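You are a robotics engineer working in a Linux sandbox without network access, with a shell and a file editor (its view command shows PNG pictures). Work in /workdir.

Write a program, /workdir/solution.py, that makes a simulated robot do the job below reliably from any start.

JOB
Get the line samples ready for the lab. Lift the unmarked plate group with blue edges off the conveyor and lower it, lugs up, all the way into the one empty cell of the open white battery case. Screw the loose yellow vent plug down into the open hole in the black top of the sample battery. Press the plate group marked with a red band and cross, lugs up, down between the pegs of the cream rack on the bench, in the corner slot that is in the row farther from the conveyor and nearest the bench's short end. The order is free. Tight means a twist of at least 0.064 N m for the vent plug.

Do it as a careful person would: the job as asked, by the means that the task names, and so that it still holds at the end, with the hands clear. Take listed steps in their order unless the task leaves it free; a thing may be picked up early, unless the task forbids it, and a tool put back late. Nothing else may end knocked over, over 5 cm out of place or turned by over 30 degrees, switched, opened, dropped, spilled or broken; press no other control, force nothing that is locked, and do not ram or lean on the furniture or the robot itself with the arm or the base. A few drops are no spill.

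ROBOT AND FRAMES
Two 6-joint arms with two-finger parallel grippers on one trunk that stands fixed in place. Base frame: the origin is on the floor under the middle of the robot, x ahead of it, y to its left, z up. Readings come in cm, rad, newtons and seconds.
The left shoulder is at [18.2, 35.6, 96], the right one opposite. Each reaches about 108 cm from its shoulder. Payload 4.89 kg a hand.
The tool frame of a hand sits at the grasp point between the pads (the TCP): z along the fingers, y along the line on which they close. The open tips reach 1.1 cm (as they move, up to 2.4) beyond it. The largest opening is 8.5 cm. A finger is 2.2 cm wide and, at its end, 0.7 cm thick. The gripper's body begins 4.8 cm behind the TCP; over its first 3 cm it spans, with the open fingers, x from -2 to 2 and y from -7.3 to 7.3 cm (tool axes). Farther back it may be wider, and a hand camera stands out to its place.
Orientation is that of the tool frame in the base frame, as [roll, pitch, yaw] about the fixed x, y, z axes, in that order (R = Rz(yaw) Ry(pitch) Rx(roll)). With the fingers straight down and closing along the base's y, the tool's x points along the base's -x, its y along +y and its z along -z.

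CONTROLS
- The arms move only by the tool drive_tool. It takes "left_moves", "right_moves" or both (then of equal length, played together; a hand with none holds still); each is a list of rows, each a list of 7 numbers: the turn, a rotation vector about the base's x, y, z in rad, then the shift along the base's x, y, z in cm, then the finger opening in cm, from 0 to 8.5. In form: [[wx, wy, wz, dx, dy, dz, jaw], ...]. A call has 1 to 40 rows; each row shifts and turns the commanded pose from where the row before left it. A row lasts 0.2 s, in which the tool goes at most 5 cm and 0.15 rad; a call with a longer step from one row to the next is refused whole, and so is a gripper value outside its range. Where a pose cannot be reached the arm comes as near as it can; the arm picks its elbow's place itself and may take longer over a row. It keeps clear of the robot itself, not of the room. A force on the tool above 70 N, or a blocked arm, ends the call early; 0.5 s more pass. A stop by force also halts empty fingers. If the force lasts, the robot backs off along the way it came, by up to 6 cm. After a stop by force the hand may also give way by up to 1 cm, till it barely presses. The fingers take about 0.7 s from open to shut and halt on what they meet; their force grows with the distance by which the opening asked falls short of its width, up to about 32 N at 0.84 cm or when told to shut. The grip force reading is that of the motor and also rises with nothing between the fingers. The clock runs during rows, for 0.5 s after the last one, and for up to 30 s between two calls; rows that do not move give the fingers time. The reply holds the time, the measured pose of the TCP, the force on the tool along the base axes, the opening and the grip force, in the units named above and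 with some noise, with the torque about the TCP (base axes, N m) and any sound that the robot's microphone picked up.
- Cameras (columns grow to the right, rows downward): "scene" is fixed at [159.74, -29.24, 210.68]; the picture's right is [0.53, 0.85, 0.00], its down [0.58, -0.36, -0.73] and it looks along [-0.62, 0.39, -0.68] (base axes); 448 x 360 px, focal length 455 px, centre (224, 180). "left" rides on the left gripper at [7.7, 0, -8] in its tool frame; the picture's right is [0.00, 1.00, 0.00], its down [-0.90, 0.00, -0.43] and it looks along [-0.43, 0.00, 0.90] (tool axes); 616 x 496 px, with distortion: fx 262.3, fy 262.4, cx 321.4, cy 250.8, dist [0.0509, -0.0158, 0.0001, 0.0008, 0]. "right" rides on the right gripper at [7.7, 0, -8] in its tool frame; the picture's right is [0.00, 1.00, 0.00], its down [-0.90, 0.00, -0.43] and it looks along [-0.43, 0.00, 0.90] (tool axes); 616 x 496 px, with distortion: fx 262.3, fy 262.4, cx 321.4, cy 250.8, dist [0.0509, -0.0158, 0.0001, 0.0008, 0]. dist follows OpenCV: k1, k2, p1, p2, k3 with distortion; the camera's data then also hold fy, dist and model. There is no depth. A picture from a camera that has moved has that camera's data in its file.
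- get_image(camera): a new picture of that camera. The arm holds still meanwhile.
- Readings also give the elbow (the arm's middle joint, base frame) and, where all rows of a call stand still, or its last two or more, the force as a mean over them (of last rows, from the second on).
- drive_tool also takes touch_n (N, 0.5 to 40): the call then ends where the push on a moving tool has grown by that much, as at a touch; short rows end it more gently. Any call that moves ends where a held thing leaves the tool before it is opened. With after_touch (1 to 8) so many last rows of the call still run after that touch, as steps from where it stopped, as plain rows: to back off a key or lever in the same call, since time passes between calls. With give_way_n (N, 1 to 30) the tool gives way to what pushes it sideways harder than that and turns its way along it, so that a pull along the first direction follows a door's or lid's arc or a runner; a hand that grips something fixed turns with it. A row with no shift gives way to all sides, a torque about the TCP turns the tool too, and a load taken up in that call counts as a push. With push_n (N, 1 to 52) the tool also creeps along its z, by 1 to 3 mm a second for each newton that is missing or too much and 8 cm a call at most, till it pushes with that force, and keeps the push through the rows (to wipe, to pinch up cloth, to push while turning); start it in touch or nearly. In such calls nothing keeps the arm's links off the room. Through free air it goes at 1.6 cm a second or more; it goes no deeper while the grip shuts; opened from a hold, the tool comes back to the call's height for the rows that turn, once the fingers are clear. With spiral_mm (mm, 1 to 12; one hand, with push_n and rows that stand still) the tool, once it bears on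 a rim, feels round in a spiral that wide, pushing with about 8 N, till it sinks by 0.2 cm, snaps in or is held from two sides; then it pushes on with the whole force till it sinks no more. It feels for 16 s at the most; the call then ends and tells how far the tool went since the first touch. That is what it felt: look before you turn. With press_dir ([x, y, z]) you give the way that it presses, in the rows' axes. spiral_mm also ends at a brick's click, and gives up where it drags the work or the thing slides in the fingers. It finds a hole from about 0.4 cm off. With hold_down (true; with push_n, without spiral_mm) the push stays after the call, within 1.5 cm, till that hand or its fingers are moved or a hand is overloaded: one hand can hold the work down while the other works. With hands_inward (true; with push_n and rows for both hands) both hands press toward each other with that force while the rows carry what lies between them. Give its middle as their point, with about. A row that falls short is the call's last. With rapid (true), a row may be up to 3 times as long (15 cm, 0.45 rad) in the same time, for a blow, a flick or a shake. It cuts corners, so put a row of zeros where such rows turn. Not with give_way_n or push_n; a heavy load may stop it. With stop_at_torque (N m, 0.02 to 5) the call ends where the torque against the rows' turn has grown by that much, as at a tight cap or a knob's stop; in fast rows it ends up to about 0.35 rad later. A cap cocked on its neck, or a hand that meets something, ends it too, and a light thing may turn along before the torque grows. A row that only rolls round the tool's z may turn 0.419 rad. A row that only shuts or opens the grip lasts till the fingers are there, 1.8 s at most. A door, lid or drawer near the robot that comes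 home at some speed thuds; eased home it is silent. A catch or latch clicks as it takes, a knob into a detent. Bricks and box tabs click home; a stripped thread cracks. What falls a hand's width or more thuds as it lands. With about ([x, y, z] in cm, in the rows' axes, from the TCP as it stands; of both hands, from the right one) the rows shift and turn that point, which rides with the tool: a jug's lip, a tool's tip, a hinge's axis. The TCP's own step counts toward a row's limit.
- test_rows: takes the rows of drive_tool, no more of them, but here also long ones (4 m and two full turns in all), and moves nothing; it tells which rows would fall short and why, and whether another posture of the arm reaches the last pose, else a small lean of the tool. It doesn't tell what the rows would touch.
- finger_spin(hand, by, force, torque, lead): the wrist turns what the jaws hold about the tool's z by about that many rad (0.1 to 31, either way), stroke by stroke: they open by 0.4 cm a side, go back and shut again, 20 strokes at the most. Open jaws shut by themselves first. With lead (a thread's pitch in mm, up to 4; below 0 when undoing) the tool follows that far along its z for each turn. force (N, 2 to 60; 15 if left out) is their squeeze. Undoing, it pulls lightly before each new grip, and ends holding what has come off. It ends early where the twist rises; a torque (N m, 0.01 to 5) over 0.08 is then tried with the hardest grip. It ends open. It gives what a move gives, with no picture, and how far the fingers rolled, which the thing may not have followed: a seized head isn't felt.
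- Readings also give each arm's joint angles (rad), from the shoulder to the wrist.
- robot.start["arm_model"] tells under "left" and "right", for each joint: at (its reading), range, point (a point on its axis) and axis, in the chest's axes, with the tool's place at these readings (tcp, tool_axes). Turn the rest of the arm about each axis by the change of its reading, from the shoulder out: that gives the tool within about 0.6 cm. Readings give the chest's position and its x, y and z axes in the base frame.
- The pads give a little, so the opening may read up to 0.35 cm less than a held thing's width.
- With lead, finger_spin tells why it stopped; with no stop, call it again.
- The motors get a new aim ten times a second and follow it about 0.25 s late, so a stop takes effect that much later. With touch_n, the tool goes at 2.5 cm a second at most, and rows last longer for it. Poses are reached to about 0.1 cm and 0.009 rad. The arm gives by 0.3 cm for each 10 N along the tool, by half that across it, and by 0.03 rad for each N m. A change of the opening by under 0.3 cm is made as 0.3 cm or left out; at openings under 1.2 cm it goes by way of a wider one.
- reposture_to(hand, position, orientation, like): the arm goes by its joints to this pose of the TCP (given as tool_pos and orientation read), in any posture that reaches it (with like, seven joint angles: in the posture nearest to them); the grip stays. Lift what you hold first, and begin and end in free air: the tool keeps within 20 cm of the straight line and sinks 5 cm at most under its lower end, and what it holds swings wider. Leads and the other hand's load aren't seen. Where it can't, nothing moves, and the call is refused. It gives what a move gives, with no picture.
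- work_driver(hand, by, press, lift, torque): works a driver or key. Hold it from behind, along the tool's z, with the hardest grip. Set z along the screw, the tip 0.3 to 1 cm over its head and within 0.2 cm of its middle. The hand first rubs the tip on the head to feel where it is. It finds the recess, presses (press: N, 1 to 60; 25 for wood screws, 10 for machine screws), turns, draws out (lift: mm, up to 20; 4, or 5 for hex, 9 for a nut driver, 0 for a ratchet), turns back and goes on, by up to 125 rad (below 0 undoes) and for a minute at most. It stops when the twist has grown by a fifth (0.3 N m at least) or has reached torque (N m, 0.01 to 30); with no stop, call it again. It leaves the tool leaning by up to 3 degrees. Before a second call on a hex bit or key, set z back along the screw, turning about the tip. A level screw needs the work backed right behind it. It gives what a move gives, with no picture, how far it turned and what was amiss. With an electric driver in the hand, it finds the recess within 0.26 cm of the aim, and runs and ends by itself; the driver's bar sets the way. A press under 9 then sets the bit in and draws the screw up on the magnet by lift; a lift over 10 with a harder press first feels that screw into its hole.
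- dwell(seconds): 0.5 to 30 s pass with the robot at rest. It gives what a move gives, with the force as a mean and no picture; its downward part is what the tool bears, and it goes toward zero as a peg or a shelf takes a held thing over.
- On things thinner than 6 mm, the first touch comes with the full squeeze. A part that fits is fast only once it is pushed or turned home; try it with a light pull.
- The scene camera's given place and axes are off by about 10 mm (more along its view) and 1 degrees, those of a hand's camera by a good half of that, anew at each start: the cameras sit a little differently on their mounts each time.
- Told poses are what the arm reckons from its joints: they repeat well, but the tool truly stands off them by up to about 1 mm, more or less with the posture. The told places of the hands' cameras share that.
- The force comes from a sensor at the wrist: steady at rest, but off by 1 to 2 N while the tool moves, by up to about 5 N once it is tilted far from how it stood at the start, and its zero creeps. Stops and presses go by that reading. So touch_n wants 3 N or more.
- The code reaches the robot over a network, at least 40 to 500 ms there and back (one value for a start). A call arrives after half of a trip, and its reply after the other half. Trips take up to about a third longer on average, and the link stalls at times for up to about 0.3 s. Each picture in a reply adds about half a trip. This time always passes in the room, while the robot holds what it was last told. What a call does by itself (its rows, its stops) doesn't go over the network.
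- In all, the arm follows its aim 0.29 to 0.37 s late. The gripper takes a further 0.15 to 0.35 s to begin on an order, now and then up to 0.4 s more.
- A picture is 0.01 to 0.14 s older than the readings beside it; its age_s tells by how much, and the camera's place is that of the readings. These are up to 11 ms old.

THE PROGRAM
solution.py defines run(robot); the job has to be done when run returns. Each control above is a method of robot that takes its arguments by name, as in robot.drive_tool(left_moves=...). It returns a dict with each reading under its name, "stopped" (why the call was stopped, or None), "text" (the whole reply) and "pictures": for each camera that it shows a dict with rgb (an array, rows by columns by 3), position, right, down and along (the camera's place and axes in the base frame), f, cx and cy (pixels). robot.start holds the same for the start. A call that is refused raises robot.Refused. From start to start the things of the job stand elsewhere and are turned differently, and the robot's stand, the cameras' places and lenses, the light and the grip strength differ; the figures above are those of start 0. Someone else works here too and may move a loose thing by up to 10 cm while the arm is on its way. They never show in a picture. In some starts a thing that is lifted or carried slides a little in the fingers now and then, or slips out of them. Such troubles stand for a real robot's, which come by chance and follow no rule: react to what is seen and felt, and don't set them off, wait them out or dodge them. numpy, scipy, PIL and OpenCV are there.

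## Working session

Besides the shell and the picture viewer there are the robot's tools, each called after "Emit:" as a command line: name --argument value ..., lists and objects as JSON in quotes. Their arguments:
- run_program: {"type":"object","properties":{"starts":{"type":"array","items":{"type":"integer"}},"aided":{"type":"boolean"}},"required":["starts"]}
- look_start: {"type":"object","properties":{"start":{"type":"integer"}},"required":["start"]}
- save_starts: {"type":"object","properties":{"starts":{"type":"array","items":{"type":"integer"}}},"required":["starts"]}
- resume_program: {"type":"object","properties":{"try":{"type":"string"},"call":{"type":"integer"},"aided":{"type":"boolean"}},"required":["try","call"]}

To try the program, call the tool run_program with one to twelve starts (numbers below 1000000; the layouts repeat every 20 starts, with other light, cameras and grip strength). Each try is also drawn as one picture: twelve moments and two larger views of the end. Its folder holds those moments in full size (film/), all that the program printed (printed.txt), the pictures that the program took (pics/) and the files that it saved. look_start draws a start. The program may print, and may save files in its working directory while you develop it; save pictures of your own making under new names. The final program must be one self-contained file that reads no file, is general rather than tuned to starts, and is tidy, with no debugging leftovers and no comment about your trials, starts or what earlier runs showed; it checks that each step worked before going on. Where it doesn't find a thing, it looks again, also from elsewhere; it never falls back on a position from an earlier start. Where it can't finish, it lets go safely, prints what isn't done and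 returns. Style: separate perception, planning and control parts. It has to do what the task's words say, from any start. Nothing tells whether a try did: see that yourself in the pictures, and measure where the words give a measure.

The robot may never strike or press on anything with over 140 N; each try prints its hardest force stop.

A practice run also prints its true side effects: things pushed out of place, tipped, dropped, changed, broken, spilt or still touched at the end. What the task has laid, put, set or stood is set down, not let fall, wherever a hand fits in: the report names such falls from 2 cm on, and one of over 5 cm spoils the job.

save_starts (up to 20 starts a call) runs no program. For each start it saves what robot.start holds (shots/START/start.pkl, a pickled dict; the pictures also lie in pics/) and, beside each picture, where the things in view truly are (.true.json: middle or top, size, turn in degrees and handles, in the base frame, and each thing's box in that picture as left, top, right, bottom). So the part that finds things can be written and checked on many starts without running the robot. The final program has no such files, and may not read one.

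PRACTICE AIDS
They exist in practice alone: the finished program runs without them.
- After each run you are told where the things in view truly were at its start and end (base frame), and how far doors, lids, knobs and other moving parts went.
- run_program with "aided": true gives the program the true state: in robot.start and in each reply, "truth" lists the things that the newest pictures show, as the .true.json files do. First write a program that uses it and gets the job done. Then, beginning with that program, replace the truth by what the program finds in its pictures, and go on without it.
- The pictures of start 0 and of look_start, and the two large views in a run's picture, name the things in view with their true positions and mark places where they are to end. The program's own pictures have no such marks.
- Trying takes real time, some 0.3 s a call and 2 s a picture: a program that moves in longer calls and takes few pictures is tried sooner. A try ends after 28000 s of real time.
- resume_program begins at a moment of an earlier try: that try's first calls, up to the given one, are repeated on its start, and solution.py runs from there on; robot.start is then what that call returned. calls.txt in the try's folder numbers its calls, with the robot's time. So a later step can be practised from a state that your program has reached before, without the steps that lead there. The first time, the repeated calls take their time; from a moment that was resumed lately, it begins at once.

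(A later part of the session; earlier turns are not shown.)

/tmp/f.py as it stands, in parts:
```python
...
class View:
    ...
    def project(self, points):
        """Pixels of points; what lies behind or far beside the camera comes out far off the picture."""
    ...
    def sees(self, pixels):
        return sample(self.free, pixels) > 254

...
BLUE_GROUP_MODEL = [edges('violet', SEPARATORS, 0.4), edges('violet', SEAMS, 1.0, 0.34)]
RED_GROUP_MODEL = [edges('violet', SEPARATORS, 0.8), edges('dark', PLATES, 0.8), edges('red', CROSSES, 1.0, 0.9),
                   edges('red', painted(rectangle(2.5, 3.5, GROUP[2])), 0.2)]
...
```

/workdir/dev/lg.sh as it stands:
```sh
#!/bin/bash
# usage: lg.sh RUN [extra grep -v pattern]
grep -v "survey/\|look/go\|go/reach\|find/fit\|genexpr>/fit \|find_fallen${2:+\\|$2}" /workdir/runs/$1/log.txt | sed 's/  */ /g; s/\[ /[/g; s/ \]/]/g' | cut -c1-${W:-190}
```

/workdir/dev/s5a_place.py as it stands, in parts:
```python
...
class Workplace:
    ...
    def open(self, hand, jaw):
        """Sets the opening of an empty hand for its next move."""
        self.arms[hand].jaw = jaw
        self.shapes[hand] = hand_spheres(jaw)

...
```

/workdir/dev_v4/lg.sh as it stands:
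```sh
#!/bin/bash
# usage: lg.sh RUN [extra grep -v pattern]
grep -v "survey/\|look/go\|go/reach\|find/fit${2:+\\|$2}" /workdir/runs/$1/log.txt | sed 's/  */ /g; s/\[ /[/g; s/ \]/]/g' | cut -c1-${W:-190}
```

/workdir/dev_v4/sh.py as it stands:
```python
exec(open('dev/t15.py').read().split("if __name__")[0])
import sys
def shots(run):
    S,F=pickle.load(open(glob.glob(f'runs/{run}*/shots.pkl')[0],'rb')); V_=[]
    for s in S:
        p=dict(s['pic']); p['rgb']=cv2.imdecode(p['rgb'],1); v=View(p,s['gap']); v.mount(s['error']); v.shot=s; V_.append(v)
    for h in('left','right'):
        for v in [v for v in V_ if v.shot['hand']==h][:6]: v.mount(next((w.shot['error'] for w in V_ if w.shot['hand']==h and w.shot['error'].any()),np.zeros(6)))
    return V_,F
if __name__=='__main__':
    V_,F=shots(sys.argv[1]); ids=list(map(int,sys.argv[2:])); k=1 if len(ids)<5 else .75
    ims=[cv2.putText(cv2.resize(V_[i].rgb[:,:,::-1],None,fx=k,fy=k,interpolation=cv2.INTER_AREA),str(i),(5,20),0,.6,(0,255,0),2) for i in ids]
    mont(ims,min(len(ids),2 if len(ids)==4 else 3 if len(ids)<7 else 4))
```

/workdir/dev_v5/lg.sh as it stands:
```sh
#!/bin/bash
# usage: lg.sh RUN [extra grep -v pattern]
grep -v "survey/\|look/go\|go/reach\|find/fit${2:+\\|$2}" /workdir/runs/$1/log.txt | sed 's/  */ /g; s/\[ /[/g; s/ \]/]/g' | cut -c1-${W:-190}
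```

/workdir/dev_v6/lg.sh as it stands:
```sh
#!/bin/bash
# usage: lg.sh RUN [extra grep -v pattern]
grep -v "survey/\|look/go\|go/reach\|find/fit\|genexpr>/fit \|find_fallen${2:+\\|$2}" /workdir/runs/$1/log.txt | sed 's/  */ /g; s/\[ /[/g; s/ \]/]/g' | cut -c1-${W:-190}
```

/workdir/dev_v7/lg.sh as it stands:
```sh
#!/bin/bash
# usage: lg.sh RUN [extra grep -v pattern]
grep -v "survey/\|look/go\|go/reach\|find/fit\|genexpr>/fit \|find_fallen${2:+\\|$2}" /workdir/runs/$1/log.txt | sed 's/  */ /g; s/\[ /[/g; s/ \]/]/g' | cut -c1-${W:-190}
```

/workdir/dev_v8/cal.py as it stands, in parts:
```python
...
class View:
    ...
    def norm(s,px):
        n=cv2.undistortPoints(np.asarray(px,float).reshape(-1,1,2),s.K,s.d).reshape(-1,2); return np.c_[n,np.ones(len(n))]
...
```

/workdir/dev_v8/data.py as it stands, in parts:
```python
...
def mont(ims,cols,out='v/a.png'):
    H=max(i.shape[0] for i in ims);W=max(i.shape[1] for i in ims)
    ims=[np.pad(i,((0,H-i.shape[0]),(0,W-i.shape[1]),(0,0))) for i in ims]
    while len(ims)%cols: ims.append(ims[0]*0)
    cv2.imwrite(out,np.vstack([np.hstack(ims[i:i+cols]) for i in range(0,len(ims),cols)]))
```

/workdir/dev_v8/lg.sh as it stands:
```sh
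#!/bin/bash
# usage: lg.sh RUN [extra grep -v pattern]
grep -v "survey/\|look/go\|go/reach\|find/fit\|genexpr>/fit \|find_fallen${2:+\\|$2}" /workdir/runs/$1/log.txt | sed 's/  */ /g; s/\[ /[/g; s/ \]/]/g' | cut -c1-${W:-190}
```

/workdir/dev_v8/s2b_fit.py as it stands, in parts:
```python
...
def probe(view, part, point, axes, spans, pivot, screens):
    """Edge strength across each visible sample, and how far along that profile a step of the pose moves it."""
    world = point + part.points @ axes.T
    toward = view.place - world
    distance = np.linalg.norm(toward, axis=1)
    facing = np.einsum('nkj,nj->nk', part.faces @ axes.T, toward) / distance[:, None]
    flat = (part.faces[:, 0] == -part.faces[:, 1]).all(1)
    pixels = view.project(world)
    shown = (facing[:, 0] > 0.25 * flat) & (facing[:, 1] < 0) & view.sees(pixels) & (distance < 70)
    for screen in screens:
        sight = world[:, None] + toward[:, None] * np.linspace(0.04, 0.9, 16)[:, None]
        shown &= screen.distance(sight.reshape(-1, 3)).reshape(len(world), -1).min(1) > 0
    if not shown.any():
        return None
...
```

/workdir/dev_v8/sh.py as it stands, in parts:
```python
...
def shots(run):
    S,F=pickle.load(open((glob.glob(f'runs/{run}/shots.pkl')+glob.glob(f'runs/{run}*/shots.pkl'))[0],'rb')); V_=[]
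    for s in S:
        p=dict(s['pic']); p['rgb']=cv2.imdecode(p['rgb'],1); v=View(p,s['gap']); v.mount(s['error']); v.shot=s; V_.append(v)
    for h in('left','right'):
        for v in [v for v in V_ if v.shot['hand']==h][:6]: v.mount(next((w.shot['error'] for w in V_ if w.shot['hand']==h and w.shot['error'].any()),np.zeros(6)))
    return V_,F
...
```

```bash
cd /workdir; W=170 dev/lg.sh 038_start129 | grep -n "press_in\|measure_hold\|PRINT\|find_slot\|put_back" | grep -v "fit_held.* 0\.[0-7][0-9]/" | head -120
```

```text
39: fit measure_hold/fit_held [25] [86.15 -5.21 101.11] 45.0 pitch 0.0 moved [-0.05 0.05 0.57] 0.83/0.81/165 
40: fit measure_hold/fit_held [25] [86.15 -5.21 99.64] 45.0 pitch 0.0 moved [-0.05 0.05 0.1] 0.81/0.47/199 
44:#91 223 r press_in/reach/move [86.49 -4.93 107.63] 45/20.0 F [-0.4 -1.1 -11.] T [0.11 -0.02 0.04] g 3.94 26.6 
45:#92 227 r work/press_in/shift [86.46 -4.94 101.82] 45/20.1 F [0.3 0.7 -5.6] T [-0.05 0.13 -0.01] g 3.94 27.0 {'touch_n': 20} TOUCH
46: fit measure_hold/fit_held [26] [86.22 -5.17 93.55] 45.5 pitch 0.2 moved [0. -0.04 0.17] 0.83/0.80/148 
47: fit measure_hold/fit_held [26] [86.22 -5.17 93.55] 45.5 pitch 0.2 moved [-0. -0.04 1.17] 0.83/0.80/148 
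51:#94 230 r work/press_in/shift [86.5 -4.87 106.75] 45/19.9 F [0.4 0.2 -11.7] T [-0.03 0.05 0.01] g 3.94 26.5 
52: fit measure_hold/fit_held [27] [86.22 -5.11 99.02] 45.4 pitch 0.1 moved [-0. 0.03 -0.47] 0.82/0.77/142 
53: fit measure_hold/fit_held [27] [86.23 -5.12 97.49] 45.4 pitch 0.1 moved [-0.01 0.03 -1.] 0.84/0.83/161 
54: fit measure_hold/fit_held [27] [86.23 -5.12 97.45] 45.4 pitch 0.1 moved [-0. 0.02 -0.03] 0.83/0.82/161 
57:#96 231 r press_in/reach/move [86.28 -4.65 107.43] 45/20.0 F [-0.3 -0.5 -13.3] T [0.1 -0.1 0.] g 3.94 26.8 
58:#97 233 r work/press_in/shift [86.19 -4.71 106.05] 45/20.1 F [0.6 0.1 -7.6] T [0.03 0.18 0.02] g 3.94 26.5 {'touch_n': 20} TOUCH
59: fit measure_hold/fit_held [28] [85.96 -4.95 96.95] 45.3 pitch 0.2 moved [0.01 -0.03 -0.83] 0.83/0.82/159 
60: fit measure_hold/fit_held [28] [85.95 -4.95 96.38] 45.3 pitch 0.2 moved [0. -0.02 -0.4] 0.83/0.82/167 
64:#99 235 r work/press_in/shift [86.3 -4.7 107.62] 45/20.0 F [0.2 -0.7 -12.3] T [0.09 0.01 0.02] g 3.94 26.9 
65: fit measure_hold/fit_held [29] [86.03 -5. 98.16] 45.5 pitch 0.3 moved [-0.05 0. -1.37] 0.83/0.81/161 
66: fit measure_hold/fit_held [29] [86.06 -4.97 97.95] 45.5 pitch 0.0 moved [-0. -0. -0.57] 0.84/0.82/166 
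67: fit measure_hold/fit_held [29] [86.1 -4.93 96.69] 45.5 pitch -0.3 moved [0.04 -0. -0.83] 0.80/0.39/206 
68: fit measure_hold/fit_held [29] [86.1 -4.93 96.69] 45.5 pitch -0.3 moved [0.05 0. 0.17] 0.81/0.43/204 
70:#101 237 r press_in/reach/move [86.61 -5.12 107.76] 45/20.0 F [-0.7 0.5 -12.1] T [-0.07 -0.1 -0.05] g 3.94 26.8 
71:#102 239 r work/press_in/shift [86.57 -5.08 106.02] 45/20.1 F [0.3 1. -7.4] T [-0.12 0.08 0.02] g 3.94 26.8 {'touch_n': 20} TOUCH
72: fit measure_hold/fit_held [30] [86.37 -5.35 96.42] 45.0 pitch -0.1 moved [0. 0.01 -0.93] 0.84/0.82/166 
77:#104 241 r work/press_in/shift [86.68 -5.05 108.11] 45/20.2 F [-0.2 -0.7 -13.] T [0.12 -0.06 0.01] g 3.94 26.7 
78: fit measure_hold/fit_held [31] [86.42 -5.25 98.44] 45.0 pitch -0.2 moved [-0. -0.01 -1.07] 0.84/0.82/167 
79: fit measure_hold/fit_held [31] [86.42 -5.25 98.44] 45.0 pitch -0.2 moved [-0. 0. -0.07] 0.84/0.82/167 
80: fit measure_hold/fit_held [31] [86.42 -5.25 97.31] 45.0 pitch -0.2 moved [-0. 0. -0.2] 0.80/0.44/214 
81: fit measure_hold/fit_held [31] [86.42 -5.25 97.28] 45.0 pitch 0.1 moved [-0. 0.01 0.77] 0.80/0.46/214 
83:#106 243 r press_in/reach/move [86.64 -4.74 107.79] 45/19.7 F [-0.6 -0.1 -12.5] T [0.03 -0.11 -0.01] g 3.94 27.2 
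84:#107 247 r work/press_in/shift [86.55 -4.75 101.84] 45/20.2 F [0.3 0. -8.3] T [0.26 -0.15 -0.01] g 3.94 27.2 {'touch_n': 20} TOUCH
85: fit measure_hold/fit_held [32] [86.32 -4.97 92.87] 45.0 pitch 0.4 moved [0.01 0.01 -0.3] 0.82/0.73/156 
86: fit measure_hold/fit_held [32] [86.32 -4.97 92.87] 45.0 pitch 0.4 moved [-0. 0.01 0.7] 0.82/0.73/156 
90:#109 250 r work/press_in/shift [86.67 -4.69 107.48] 45/20.1 F [0.5 0.5 -11.6] T [-0.09 0.05 -0.01] g 3.94 27.0 
91: fit measure_hold/fit_held [33] [86.42 -4.93 98.28] 45.0 pitch 0.2 moved [-0.01 0.02 -1.23] 0.84/0.81/161 
92: fit measure_hold/fit_held [33] [86.43 -4.92 98.22] 45.0 pitch 0.2 moved [-0. 0.02 -0.3] 0.83/0.81/161 
93: fit measure_hold/fit_held [33] [86.44 -4.92 98.12] 45.0 pitch -0.1 moved [0. 0.01 0.6] 0.83/0.80/164 
96:#111 252 r press_in/reach/move [86.21 -5.13 107.3] 46/20.2 F [0.1 0.5 -11.4] T [-0.08 0.03 -0.02] g 3.94 26.3 
97:#112 254 r work/press_in/shift [86.12 -5.17 105.98] 45/19.6 F [0.3 0. -9.3] T [-0.06 0.22 0.01] g 3.94 26.9 {'touch_n': 20} TOUCH
98: fit measure_hold/fit_held [34] [85.79 -5.52 96.89] 45.4 pitch 1.3 moved [-0.04 -0.02 -0.9] 0.83/0.80/156 
99: fit measure_hold/fit_held [34] [85.76 -5.55 96.42] 45.4 pitch 1.6 moved [-0.09 -0.02 -0.37] 0.85/0.82/161 
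100: fit measure_hold/fit_held [34] [85.79 -5.53 95.02] 45.4 pitch 1.0 moved [-0.05 -0.03 -0.77] 0.80/0.36/201 
101: fit measure_hold/fit_held [34] [85.8 -5.52 95.02] 45.4 pitch 1.0 moved [-0.05 -0.02 0.23] 0.80/0.35/201 
103:#114 256 r work/press_in/shift [86.15 -5.12 108.15] 45/20.0 F [0. 0.2 -12.4] T [-0.01 -0.01 0.] g 3.94 26.4 
104:PRINT Trying to press the red-marked plate group into the rack: the group does not go down between the pegs.
107:#120 274 r recover/put_back/move [46.87 -5.54 101.17] 45/19.9 F [-0.5 -1.2 -9.9] T [0.13 -0.09 0.01] g 3.94 25.8 {'touch_n': 10} 
108:#121 276 r put_back/meets/shift [46.87 -5.58 101.13] 45/20.2 F [0.1 0.3 -11.4] T [0.01 -0.06 0.01] g 3.94 26.4 {'touch_n': 6} TOUCH
109:#122 277 r put_back/meets/shift [46.85 -5.52 101.14] 45/20.1 F [0.2 -0.4 -11.9] T [0.07 -0.09 0.01] g 3.94 26.7 {'touch_n': 6} TOUCH
110:#123 280 r put_back/let_go/grip [46.97 -5.54 101.12] 45/20.3 F [-0.6 -0.2 -0.6] T [0.01 -0.1 -0.03] g 7.04 0.0 
118: fit measure_hold/fit_held [38] [86.06 -5.14 101.2] 45.3 pitch 0.0 moved [-0.05 0.04 0.57] 0.85/0.81/161 
123:#139 316 r press_in/reach/move [86.53 -4.92 107.52] 45/20.0 F [-0.1 -0.3 -12.2] T [0.04 -0.03 0.01] g 4.05 27.3 
124:#140 320 r work/press_in/shift [86.52 -4.95 101.75] 45/20.1 F [-0.5 -1.2 -7.5] T [0.05 -0.03 0.01] g 4.05 27.6 {'touch_n': 20} TOUCH
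125: fit measure_hold/fit_held [39] [86.23 -5.2 93.55] 45.3 pitch 0.5 moved [-0.05 -0.03 0.23] 0.83/0.80/153 
126: fit measure_hold/fit_held [39] [86.23 -5.2 93.55] 45.3 pitch 0.5 moved [-0.06 -0.02 1.23] 0.84/0.80/148 
130:#142 323 r work/press_in/shift [86.5 -4.98 106.77] 45/20.0 F [-0.1 0.5 -12.6] T [-0.05 -0.05 -0.03] g 4.05 26.7 
131: fit measure_hold/fit_held [40] [86.19 -5.24 98.77] 45.3 pitch 0.6 moved [-0. 0.01 -0.8] 0.82/0.78/144 
132: fit measure_hold/fit_held [40] [86.19 -5.24 97.64] 45.3 pitch 0.6 moved [0. 0.01 -0.93] 0.84/0.82/159 
133: fit measure_hold/fit_held [40] [86.19 -5.24 97.57] 45.3 pitch 0.6 moved [0. 0.01 0.] 0.84/0.82/160 
136:#144 324 r press_in/reach/move [86.31 -4.62 107.22] 45/20.4 F [-0.4 -0.6 -12.8] T [0.11 -0.1 0.01] g 4.05 26.5 
137:#145 325 r press_in/reach/move [86.24 -4.73 107.2] 45/20.5 F [0.1 -0.6 -12.8] T [0.11 -0.02 0.03] g 4.01 26.7 
138:#146 328 r work/press_in/shift [86.19 -4.76 105.97] 45/20.5 F [0.5 0.9 -8.6] T [0.02 -0.01 -0.02] g 4.01 26.9 {'touch_n': 20} TOUCH
139: fit measure_hold/fit_held [41] [85.9 -4.94 96.6] 45.4 pitch 0.1 moved [-0. 0.01 -1.23] 0.84/0.82/161 
140: fit measure_hold/fit_held [41] [85.91 -4.94 96.6] 45.4 pitch -0.2 moved [-0. 0.01 -0.23] 0.84/0.80/161 
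141: fit measure_hold/fit_held [41] [85.94 -4.91 95.14] 45.4 pitch -0.5 moved [0.04 0.01 -0.7] 0.80/0.33/201 
143: fit measure_hold/fit_held [41] [85.94 -4.9 95.14] 45.4 pitch -0.5 moved [0.06 0.02 1.3] 0.81/0.31/200 
144:#148 330 r work/press_in/shift [86.24 -4.79 107.96] 45/20.5 F [0.4 0.2 -12.9] T [0. 0.01 0.] g 4.01 26.4 
145: fit measure_hold/fit_held [42] [85.92 -4.93 98.46] 45.4 pitch -0.2 moved [-0. 0.06 -1.13] 0.85/0.82/166 
146: fit measure_hold/fit_held [42] [85.92 -4.94 98.46] 45.4 pitch -0.2 moved [-0. 0.06 -0.13] 0.84/0.81/166 
148: fit measure_hold/fit_held [42] [85.92 -4.93 97.13] 45.4 pitch 0.1 moved [-0. 0.07 0.53] 0.81/0.19/198 
150:#150 331 r press_in/reach/move [86.67 -5.13 107.57] 45/20.5 F [0.3 0.1 -13.1] T [0.01 -0.01 0.] g 4.01 26.4 
151:#151 333 r work/press_in/shift [86.65 -5.12 105.95] 45/20.3 F [-1.2 0.5 -8.2] T [-0.03 -0.01 0.] g 4.01 26.4 {'touch_n': 20} TOUCH
152: fit measure_hold/fit_held [43] [86.4 -5.38 96.55] 45.4 pitch 0.0 moved [-0. -0.05 -0.9] 0.83/0.81/166 
154: fit measure_hold/fit_held [43] [86.41 -5.39 95.22] 45.4 pitch 0.0 moved [-0. -0.06 -0.23] 0.80/0.17/199 
157:#153 336 r work/press_in/shift [86.69 -5.11 107.9] 45/20.3 F [-0.3 -0.2 -13.] T [0.05 -0.09 0.] g 4.01 26.9 
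158: fit measure_hold/fit_held [44] [86.41 -5.34 98.7] 45.4 pitch 0.0 moved [-0. -0.03 -0.8] 0.84/0.83/161 
159: fit measure_hold/fit_held [44] [86.41 -5.34 98.8] 45.4 pitch 0.0 moved [0. -0.03 0.3] 0.85/0.83/160 
161: fit measure_hold/fit_held [44] [86.44 -5.3 97.] 45.4 pitch -0.3 moved [0.05 -0.03 0.5] 0.82/0.45/200 
163:#155 337 r press_in/reach/move [86.66 -4.68 107.23] 45/20.4 F [0. -0.1 -12.2] T [0.03 -0.04 0.02] g 4.01 26.9 
164:#156 341 r work/press_in/shift [86.72 -4.67 101.8] 45/20.4 F [0. -0.2 -8.6] T [0.24 -0.02 0.05] g 4.01 26.5 {'touch_n': 20} TOUCH
165: fit measure_hold/fit_held [45] [86.46 -4.96 92.53] 44.9 pitch 0.2 moved [-0.04 0.01 -1.17] 0.83/0.73/160 
166: fit measure_hold/fit_held [45] [86.45 -4.96 92.53] 44.9 pitch 0.2 moved [-0.05 0.01 -0.17] 0.83/0.73/160 
167: fit measure_hold/fit_held [45] [86.46 -4.96 92.57] 44.9 pitch 0.2 moved [-0.05 -0. 0.87] 0.83/0.72/160 
170:#158 344 r work/press_in/shift [86.72 -4.72 107.81] 45/20.3 F [-0.3 -0.3 -13.] T [0.09 -0.09 -0.01] g 4.01 26.9 
171: fit measure_hold/fit_held [46] [86.41 -5. 98.44] 44.9 pitch 0.0 moved [-0.01 0.06 -1.1] 0.85/0.83/161 
172: fit measure_hold/fit_held [46] [86.41 -5. 98.41] 44.9 pitch 0.0 moved [-0. 0.06 -0.13] 0.85/0.83/161 
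174: fit measure_hold/fit_held [46] [86.43 -5. 96.91] 44.9 pitch 0.0 moved [0. 0.04 0.37] 0.82/0.37/200 
176:#160 346 r press_in/reach/move [86.28 -5. 107.5] 45/20.4 F [-0.2 -0.4 -12.5] T [0.07 -0.06 0.02] g 4.01 26.7 
177:#161 347 r press_in/reach/move [86.38 -5.1 107.53] 45/20.4 F [0. 0.1 -11.4] T [-0.05 0.01 0.] g 4.01 27.1 
178:#162 351 r work/press_in/shift [86.33 -5.12 101.78] 45/20.5 F [0.9 1.5 -7.4] T [0.11 -0.06 0.05] g 4.01 26.3 {'touch_n': 20} TOUCH
179: fit measure_hold/fit_held [47] [86.07 -5.39 94.31] 44.9 pitch 0.4 moved [-0.01 -0.05 0.93] 0.83/0.80/138 
184:#164 353 r work/press_in/shift [86.39 -5.14 106.04] 45/20.4 F [0.6 -0.4 -12.4] T [0.07 0.06 0.05] g 4.01 26.3 
185:PRINT Trying to press the red-marked plate group into the rack: the group does not go down between the pegs.
188:#170 373 r recover/put_back/move [46.85 -5.56 101.05] 45/20.0 F [-0.7 -0.1 -11.2] T [0.04 -0.08 0.01] g 4.01 25.7 {'touch_n': 10} 
189:#171 374 r put_back/meets/shift [46.84 -5.6 101.01] 45/20.3 F [0. 0.4 -12.4] T [0. -0.03 0.] g 4.01 25.9 {'touch_n': 6} TOUCH
190:#172 376 r put_back/meets/shift [46.79 -5.64 101.01] 45/20.5 F [-0.5 0.5 -8.7] T [-0.17 0.09 -0.01] g 3.94 25.3 {'touch_n': 6} TOUCH
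191:#173 378 r put_back/let_go/grip [46.86 -5.59 101.01] 45/20.0 F [0.5 0.1 -0.1] T [-0.02 0.08 0.02] g 7.07 0.1 
199: fit measure_hold/fit_held [51] [86.1 -5.2 101.21] 45.0 pitch 0.4 moved [-0.1 0.03 0.57] 0.86/0.83/161 
200: fit measure_hold/fit_held [51] [86.1 -5.2 99.84] 45.0 pitch 0.4 moved [-0.1 0.03 0.2] 0.81/0.43/213 
204:#189 412 r press_in/reach/move [86.45 -4.87 107.55] 45/20.4 F [0.5 0.1 -11.4] T [-0.04 0.07 0.03] g 3.94 27.1 
205:#190 416 r work/press_in/shift [86.44 -4.88 101.84] 45/20.4 F [-1.1 -1.2 -8.4] T [0.05 -0.07 0.] g 3.94 26.9 {'touch_n': 20} TOUCH
206: fit measure_hold/fit_held [52] [86.16 -5.15 93.71] 45.0 pitch 0.5 moved [-0.05 -0.02 0.3] 0.82/0.79/146 
207: fit measure_hold/fit_held [52] [86.16 -5.15 93.71] 45.0 pitch 0.5 moved [-0.06 -0.02 1.3] 0.82/0.79/148 
211:#192 419 r work/press_in/shift [86.46 -4.87 106.61] 45/20.4 F [-0.3 0.2 -13.2] T [0. -0.11 -0.02] g 3.94 26.7 
212: fit measure_hold/fit_held [53] [86.12 -5.16 98.51] 45.0 pitch 0.2 moved [-0.06 0.01 -0.96] 0.83/0.81/146 
213: fit measure_hold/fit_held [53] [86.12 -5.17 97.18] 45.0 pitch 0.2 moved [-0.06 0.01 -1.3] 0.85/0.83/161 
214: fit measure_hold/fit_held [53] [86.13 -5.16 97.11] 45.0 pitch 0.2 moved [-0.05 0.01 -0.36] 0.85/0.83/166 
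215: fit measure_hold/fit_held [53] [86.1 -5.19 97.11] 45.0 pitch 0.5 moved [-0.1 0.01 0.64] 0.85/0.82/166 
216: fit measure_hold/fit_held [53] [86.16 -5.12 95.71] 45.0 pitch -0.1 moved [-0. 0.02 0.24] 0.81/0.26/202 
217:#194 421 r press_in/reach/move [86.3 -4.62 107.67] 46/20.4 F [0.2 -0.4 -13.2] T [0.1 -0.03 0.02] g 3.94 26.7 
218:#195 423 r work/press_in/shift [86.28 -4.68 106.05] 46/20.6 F [0.4 -0.9 -8.] T [0.12 0.14 0.07] g 3.94 26.8 {'touch_n': 20} TOUCH
219: fit measure_hold/fit_held [54] [85.97 -4.95 96.68] 45.6 pitch 0.3 moved [0.01 0. -0.87] 0.84/0.81/161 
220: fit measure_hold/fit_held [54] [85.97 -4.95 96.65] 45.6 pitch 0.3 moved [0. 0. 0.1] 0.84/0.80/161 
224:#197 425 r work/press_in/shift [86.28 -4.65 107.88] 46/20.4 F [-0.8 0.4 -12.7] T [-0.03 -0.14 -0.04] g 3.94 26.6 
225: fit measure_hold/fit_held [55] [85.92 -4.93 98.28] 45.5 pitch 0.2 moved [-0.01 0.03 -1.23] 0.85/0.83/166 
226: fit measure_hold/fit_held [55] [85.93 -4.93 98.28] 45.5 pitch 0.2 moved [-0. 0.03 -0.23] 0.85/0.83/166 
227: fit measure_hold/fit_held [55] [85.96 -4.9 96.95] 45.5 pitch -0.1 moved [0.04 0.03 -0.57] 0.80/0.36/201 
230:#199 427 r press_in/reach/move [86.74 -5.03 107.72] 45/21.0 F [0. 0.4 -11.8] T [-0.07 0.01 0.] g 3.94 26.6 
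231:#200 431 r work/press_in/shift [86.7 -5.05 101.87] 45/20.9 F [-3.8 -0.9 -6.1] T [0.04 -0.27 -0.04] g 3.94 26.1 {'touch_n': 20} TOUCH
232: fit measure_hold/fit_held [56] [86.41 -5.34 93.5] 45.0 pitch 0.3 moved [-0.05 -0.02 0.23] 0.82/0.80/153 
233: fit measure_hold/fit_held [56] [86.37 -5.37 93.64] 45.0 pitch 0.5 moved [-0.12 -0.02 1.37] 0.82/0.80/146 
237:#202 434 r work/press_in/shift [86.8 -5.03 106.88] 45/20.9 F [-0.7 -0.6 -13.4] T [0.12 -0.17 0.] g 3.94 25.9 
238: fit measure_hold/fit_held [57] [86.47 -5.35 98.88] 45.0 pitch 0.5 moved [-0.05 0.01 -0.63] 0.81/0.78/144 
```

```bash
cd /workdir; grep -h "press_in/shift" runs/038*/log.txt | sed 's/  */ /g' | cut -c1-160 | grep touch; W=170 dev/lg.sh 038_start129 | grep "fit refit"
```

```text
#90 221 r work/press_in/shift [ 86.27 -4.78 101.83] 45/20.6 F [ 0.4 0.6 -8.3] T [ 0. -0.07 0.01] g 3.92 31.4 {'touch_n': 20} TOUCH
#90 214 r work/press_in/shift [ 79.4 2.29 101.82] 45/20.1 F [-0.9 -0.4 -7.6] T [0.23 0.07 0.1 ] g 4.0 28.1 {'touch_n': 20} TOUCH
#88 207 r work/press_in/shift [ 82.91 -1.25 101.76] 45/20.1 F [-0.2 -0.5 -6.3] T [-0.06 0.19 0.02] g 3.99 24.4 {'touch_n': 20} TOUCH
#162 460 r work/press_in/shift [ 82.72 -1.17 101.78] 45/20.3 F [ 0.3 1.6 -7.4] T [-0.09 0.01 0. ] g 3.91 22.8 {'touch_n': 20} TOUCH
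#90 203 r work/press_in/shift [ 79.33 2.37 101.88] 45/21.2 F [ 0.9 0.8 -7.1] T [-0.12 0.3 0. ] g 3.92 22.6 {'touch_n': 20} TOUCH
#88 205 r work/press_in/shift [ 86.2 -5.09 101.73] 45/20.4 F [-0.2 -0.5 -7.4] T [-0.06 0.27 -0.01] g 3.95 30.0 {'touch_n': 20} TOUCH
#116 243 r work/press_in/shift [ 79.51 2.53 102.35] 46/17.4 F [-1.9 -2.2 -8.3] T [ 0.18 -0.16 0.01] g 3.8 24.7 {'touch_n': 20} TOUCH
#120 283 r work/press_in/shift [ 82.82 -1.01 102.05] -135/-21.6 F [ 0.4 1.7 -7.2] T [-0.17 0.19 0.02] g 3.8 38.6 {'touch_n': 20} TOUCH
#164 356 r work/press_in/shift [ 82.86 -1.22 105.84] 45/17.8 F [-1.4 -1.5 -5.9] T [-0.02 -0.27 -0.08] g 3.8 26.1 {'touch_n': 20} TOUCH
#98 224 r work/press_in/shift [ 82.72 -1.2 101.82] -134/-15.0 F [-0.4 0.3 -9.2] T [ 0.4 -0.29 -0.03] g 3.85 35.8 {'touch_n': 20} TOUCH
#92 227 r work/press_in/shift [ 86.46 -4.94 101.82] 45/20.1 F [ 0.3 0.7 -5.6] T [-0.05 0.13 -0.01] g 3.94 27.0 {'touch_n': 20} TOUCH
#97 233 r work/press_in/shift [ 86.19 -4.71 106.05] 45/20.1 F [ 0.6 0.1 -7.6] T [0.03 0.18 0.02] g 3.94 26.5 {'touch_n': 20} TOUCH
#102 239 r work/press_in/shift [ 86.57 -5.08 106.02] 45/20.1 F [ 0.3 1. -7.4] T [-0.12 0.08 0.02] g 3.94 26.8 {'touch_n': 20} TOUCH
#107 247 r work/press_in/shift [ 86.55 -4.75 101.84] 45/20.2 F [ 0.3 0. -8.3] T [ 0.26 -0.15 -0.01] g 3.94 27.2 {'touch_n': 20} TOUCH
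#112 254 r work/press_in/shift [ 86.12 -5.17 105.98] 45/19.6 F [ 0.3 0. -9.3] T [-0.06 0.22 0.01] g 3.94 26.9 {'touch_n': 20} TOUCH
#140 320 r work/press_in/shift [ 86.52 -4.95 101.75] 45/20.1 F [-0.5 -1.2 -7.5] T [ 0.05 -0.03 0.01] g 4.05 27.6 {'touch_n': 20} TOUCH
#146 328 r work/press_in/shift [ 86.19 -4.76 105.97] 45/20.5 F [ 0.5 0.9 -8.6] T [ 0.02 -0.01 -0.02] g 4.01 26.9 {'touch_n': 20} TOUCH
#151 333 r work/press_in/shift [ 86.65 -5.12 105.95] 45/20.3 F [-1.2 0.5 -8.2] T [-0.03 -0.01 0. ] g 4.01 26.4 {'touch_n': 20} TOUCH
#156 341 r work/press_in/shift [ 86.72 -4.67 101.8 ] 45/20.4 F [ 0. -0.2 -8.6] T [ 0.24 -0.02 0.05] g 4.01 26.5 {'touch_n': 20} TOUCH
#162 351 r work/press_in/shift [ 86.33 -5.12 101.78] 45/20.5 F [ 0.9 1.5 -7.4] T [ 0.11 -0.06 0.05] g 4.01 26.3 {'touch_n': 20} TOUCH
#190 416 r work/press_in/shift [ 86.44 -4.88 101.84] 45/20.4 F [-1.1 -1.2 -8.4] T [ 0.05 -0.07 0. ] g 3.94 26.9 {'touch_n': 20} TOUCH
#195 423 r work/press_in/shift [ 86.28 -4.68 106.05] 46/20.6 F [ 0.4 -0.9 -8. ] T [0.12 0.14 0.07] g 3.94 26.8 {'touch_n': 20} TOUCH
#200 431 r work/press_in/shift [ 86.7 -5.05 101.87] 45/20.9 F [-3.8 -0.9 -6.1] T [ 0.04 -0.27 -0.04] g 3.94 26.1 {'touch_n': 20} TOUCH
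#206 439 r work/press_in/shift [ 86.62 -4.62 105.9 ] 45/21.9 F [-0.8 0.3 -9.8] T [-0.07 -0.04 -0.02] g 3.94 26.0 {'touch_n': 20} TOUCH
#212 448 r work/press_in/shift [ 86.35 -5.1 101.88] 45/20.6 F [ 2.1 2.3 -8.4] T [-0.09 -0.07 -0.03] g 3.94 26.5 {'touch_n': 20} TOUCH
#241 515 r work/press_in/shift [ 86.51 -4.91 101.82] 45/19.8 F [-0.2 -0.5 -7.3] T [ 0.15 -0.02 0.07] g 3.94 27.3 {'touch_n': 20} TOUCH
#97 229 r work/press_in/shift [ 82.94 -1.29 105.6 ] -134/-20.1 F [-0.6 -0.5 -9.3] T [ 0.36 -0.19 0.04] g 3.8 39.5 {'touch_n': 20} TOUCH
 fit refit/fit [12, 13] [76.96 -26.05 90.] 144.0 pitch -0.0 moved [0.04 0. 0.] 0.50/0.40/398 
 fit refit/fit [14, 15] [66.5 -8.58 90.] 0.0 pitch -0.0 moved [-0.04 0.04 0.] 0.91/0.91/48 
 fit refit/fit [18, 19] [76.95 -26.1 90.] 143.9 pitch -0.0 moved [-0.02 0.04 0.] 0.56/0.51/369 
 fit refit/fit [20, 21] [101.41 -5.78 90.] 45.2 pitch -0.0 moved [0.04 -0.02 0.] 0.54/0.41/283 
 fit refit/fit [22, 23] [46.65 -5.74 90.] 44.9 pitch -0.0 moved [0.02 -0.02 0.] 0.69/0.52/284 
 fit refit/fit [35, 36] [46.55 -5.75 90.] 45.1 pitch -0.0 moved [-0.08 0.06 0.] 0.66/0.52/284 
 fit refit/fit [48, 49] [46.61 -5.78 90.] 45.1 pitch -0.0 moved [0.02 -0.06 0.] 0.67/0.49/282 
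 fit refit/fit [61, 62] [46.5 -5.81 90.] 45.3 pitch -0.0 moved [-0.1 0.06 0.] 0.68/0.54/284 
 fit refit/fit [67, 68] [72.81 10.47 90.] 45.0 pitch -0.0 moved [0.04 0.02 0.] 0.79/0.55/610 
 fit refit/fit [69, 70] [111.02 50.51 92.] 44.9 pitch -0.0 moved [-0.16 -0. 0.] 0.81/0.79/298 
 fit refit/fit [72, 73] [107.2 46.59 92.] 44.3 pitch -0.0 moved [-0.14 -0.06 0.] 0.80/0.70/298 
 fit refit/fit [78, 79] [72.78 10.5 90.] 45.0 pitch -0.0 moved [0. 0.04 0.] 0.80/0.49/545 
```

```bash
cd /workdir; cat dev/sh.py dev/data.py | head -60; ls runs/038_start129 runs/038_start129/pics | head -30; grep -l "fit_held.*ERR red" runs/*/log.txt | wc -l
```

```text
exec(open('dev/t15.py').read().split("if __name__")[0])
import sys
def shots(run):
    S,F=pickle.load(open((glob.glob(f'runs/{run}/shots.pkl')+glob.glob(f'runs/{run}*/shots.pkl'))[0],'rb')); V_=[]
    for s in S:
        p=dict(s['pic']); p['rgb']=cv2.imdecode(p['rgb'],1); v=View(p,s['gap']); v.mount(s['error']); v.shot=s; V_.append(v)
    for h in('left','right'):
        for v in [v for v in V_ if v.shot['hand']==h][:6]: v.mount(next((w.shot['error'] for w in V_ if w.shot['hand']==h and w.shot['error'].any()),np.zeros(6)))
    return V_,F
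if __name__=='__main__':
    V_,F=shots(sys.argv[1]); ids=list(map(int,sys.argv[2:])); k=1 if len(ids)<5 else .75
    ims=[cv2.putText(cv2.resize(V_[i].rgb[:,:,::-1],None,fx=k,fy=k,interpolation=cv2.INTER_AREA),str(i),(5,20),0,.6,(0,255,0),2) for i in ids]
    mont(ims,min(len(ids),2 if len(ids)==4 else 3 if len(ids)<7 else 4))
import glob,pickle,os,time
exec(''.join(open(f).read() for f in sorted(glob.glob('dev/s[123]*.py'))))
np.set_printoptions(precision=2,suppress=True,linewidth=200)
U=direction(45); V=direction(135)
RUNS=sorted(r.split('/')[1] for r in glob.glob('runs/01[89]_*/shots.pkl'))
def load(run,calib=True):
    S=pickle.load(open(f'runs/{run}/shots.pkl','rb')); W={'left':{},'right':{}}; T={}; plugs=set()
    for s in S:
        p=dict(s['pic']); p['rgb']=cv2.imdecode(p['rgb'],1); v=View(p,s['gap']); v.shot=s; W[s['hand']][s['name']]=v
        for t in s['truth']:
            T[t['name']]=t
            if t['name']=='vent plug': plugs.add(tuple(t['centre']))
    T['plugs']=np.array(sorted(plugs,key=lambda c:c[2]))
    f=f'v/cal_{run}.pkl'
    if not os.path.exists(f):
        E={}
        for h in W:
            c=Camera()
            for n,v in W[h].items():
                c.add(v)
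                if n=='s5': c.calibrate(); E[h,'survey']=c.error.copy()
            c.calibrate(); E[h]=c.error
        pickle.dump(E,open(f,'wb'))
    E=pickle.load(open(f,'rb'))
    for h in W:
        for v in W[h].values(): v.mount(E[h] if calib is True else E[h,calib])
    T['E']=E
    red=at_height(T['red-crossed plate group']['centre'],90); T['red']=Box(red,45,GROUP)
    T['blue']=Box(at_height(T['plate group']['centre'],92),45,GROUP); T['case']=Box(at_height(T['empty battery case']['centre'],90),45,CASE)
    b=T['dry sample battery']; T['bat']=Box(at_height(b['centre'],90),b['yaw']+90,BATTERY); T['slot']=np.array(T['fourth rack slot']['top'])
    return W,T
def plane(v,O,A,B,ra,rb,res,grid=1,gamma=1):
    a=np.arange(ra[0],ra[1],res); b=np.arange(rb[1],rb[0],-res)
    P=O+a[None,:,None]*A+b[:,None,None]*B
    uv=v.project(P).astype(np.float32)
    im=cv2.remap(v.rgb[:,:,::-1].copy(),uv[...,0],uv[...,1],cv2.INTER_CUBIC); im=(255*(im/255)**gamma).astype(np.uint8)
    if grid:
        for x in np.arange(np.ceil(ra[0]/grid)*grid,ra[1],grid):
            for y in np.arange(np.ceil(rb[0]/grid)*grid,rb[1],grid):
                cv2.circle(im,(int(round((x-ra[0])/res)),int(round((rb[1]-y)/res))),1 if (x%5 or y%5) else 2,(0,255,0) if (x%5 or y%5) else (0,0,255),-1)
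        for x in np.arange(np.ceil(ra[0]/5)*5,ra[1],5): cv2.putText(im,'%d'%x,(int((x-ra[0])/res),12),0,.4,(255,0,255),1)
        for y in np.arange(np.ceil(rb[0]/5)*5,rb[1],5): cv2.putText(im,'%d'%y,(0,int((rb[1]-y)/res)),0,.4,(255,0,255),1)
    return im
def mont(ims,cols,out='v/a.png'):
    H=max(i.shape[0] for i in ims);W=max(i.shape[1] for i in ims)
    ims=[np.pad(i,((0,H-i.shape[0]),(0,W-i.shape[1]),(0,0))) for i in ims]
    while len(ims)%cols: ims.append(ims[0]*0)
runs/038_start129:
calls.txt
film
film.png
log.txt
pics
printed.txt
shots.pkl
solution.py

runs/038_start129/pics:
000_left.json
000_left.png
000_right.json
000_right.png
000_scene.json
000_scene.png
003_right.json
003_right.png
006_right.json
006_right.png
008_right.json
008_right.png
010_right.json
010_right.png
013_right.json
013_right.png
016_right.json
016_right.png
020_left.json
19
```

```bash
cd /workdir; cat > dev/t44.py <<'EOF'
exec(open('dev/sh.py').read().split("if __name__")[0])
V_,F=shots(sys.argv[1]); ims=[]
M=RED_GROUP_MODEL+BLUE_GROUP_MODEL
for i in map(int,sys.argv[2:]):
    v=V_[i]; fs=[f for f in F if f['views']==[i] and 'fit_held' in f['who']]
    for f in fs[:2]:
        im=cv2.resize(v.rgb[:,:,::-1],None,fx=1.5,fy=1.5); p,ax,s=f['fit']
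        for k,part in enumerate(M):
            w=p+part.points@ax.T; toward=v.place-w; d=np.linalg.norm(toward,axis=1)
            facing=np.einsum('nkj,nj->nk',part.faces@ax.T,toward)/d[:,None]; flat=(part.faces[:,0]==-part.faces[:,1]).all(1); px=v.project(w)
            sh=(facing[:,0]>.25*flat)&(facing[:,1]<0)&v.sees(px)
            for q in px[sh]: cv2.circle(im,tuple((q*1.5).astype(int)),2,[(0,255,0),(255,255,0),(0,255,255),(255,0,255),(0,128,255),(255,255,255)][k],-1)
        cv2.putText(im,'%d z %.2f s %.2f'%(i,p[2],s),(5,20),0,.7,(0,255,0),2); ims.append(im)
mont(ims,2)
EOF
python dev/t44.py 038_start129 25
```

```text
Traceback (most recent call last):
  File "/workdir/dev/t44.py", line 1, in <module>
    exec(open('dev/sh.py').read().split("if __name__")[0])
    ~~~~^^^^^^^^^^^^^^^^^^^^^^^^^^^^^^^^^^^^^^^^^^^^^^^^^^
  File "<string>", line 1
    exec(open('dev/t15.py').read().split("
                                         ^
SyntaxError: unterminated string literal (detected at line 1)
```

View /workdir/v/a.png

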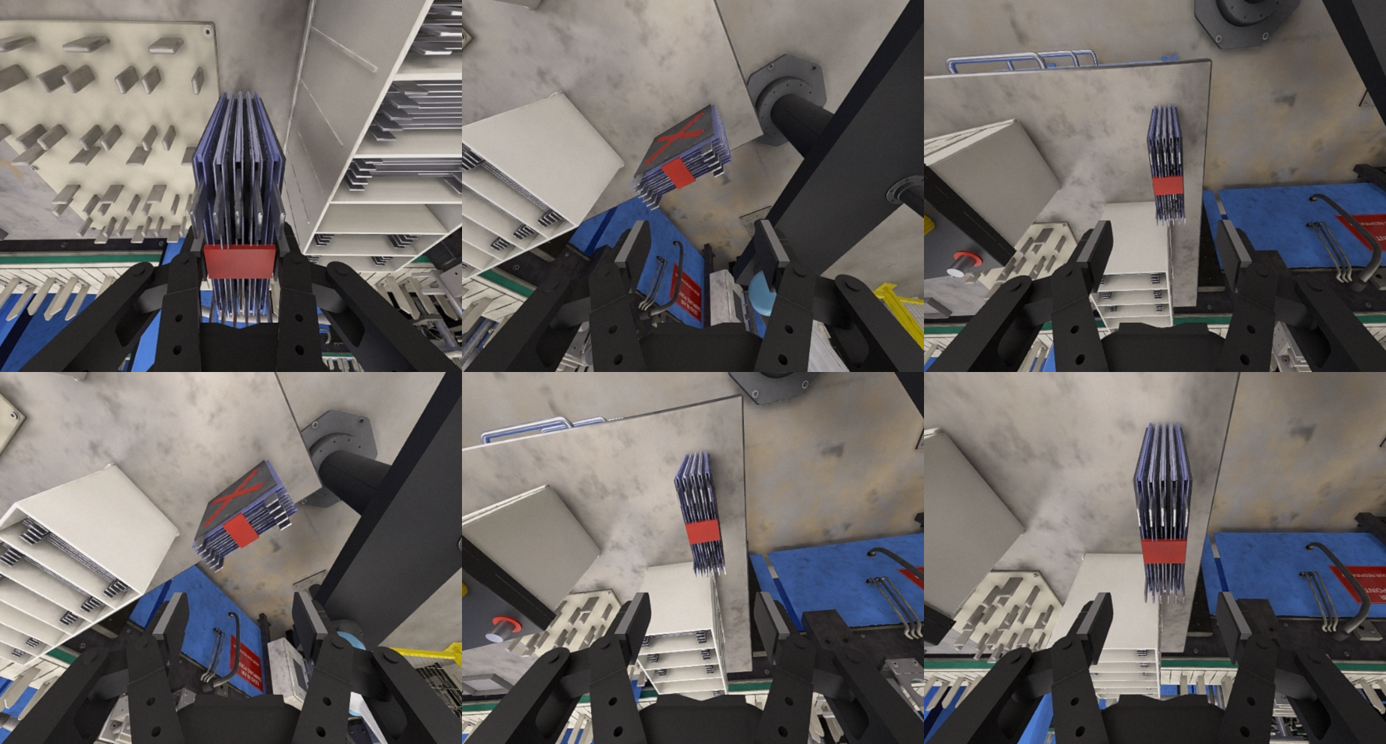

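```bash
cd /workdir; sed -i '1s/.*/exec(open("dev\/sh.py").read().rsplit("if __name__",1)[0])/' dev/t44.py; python dev/t44.py 038_start129 25
```

```text
(no output)
```

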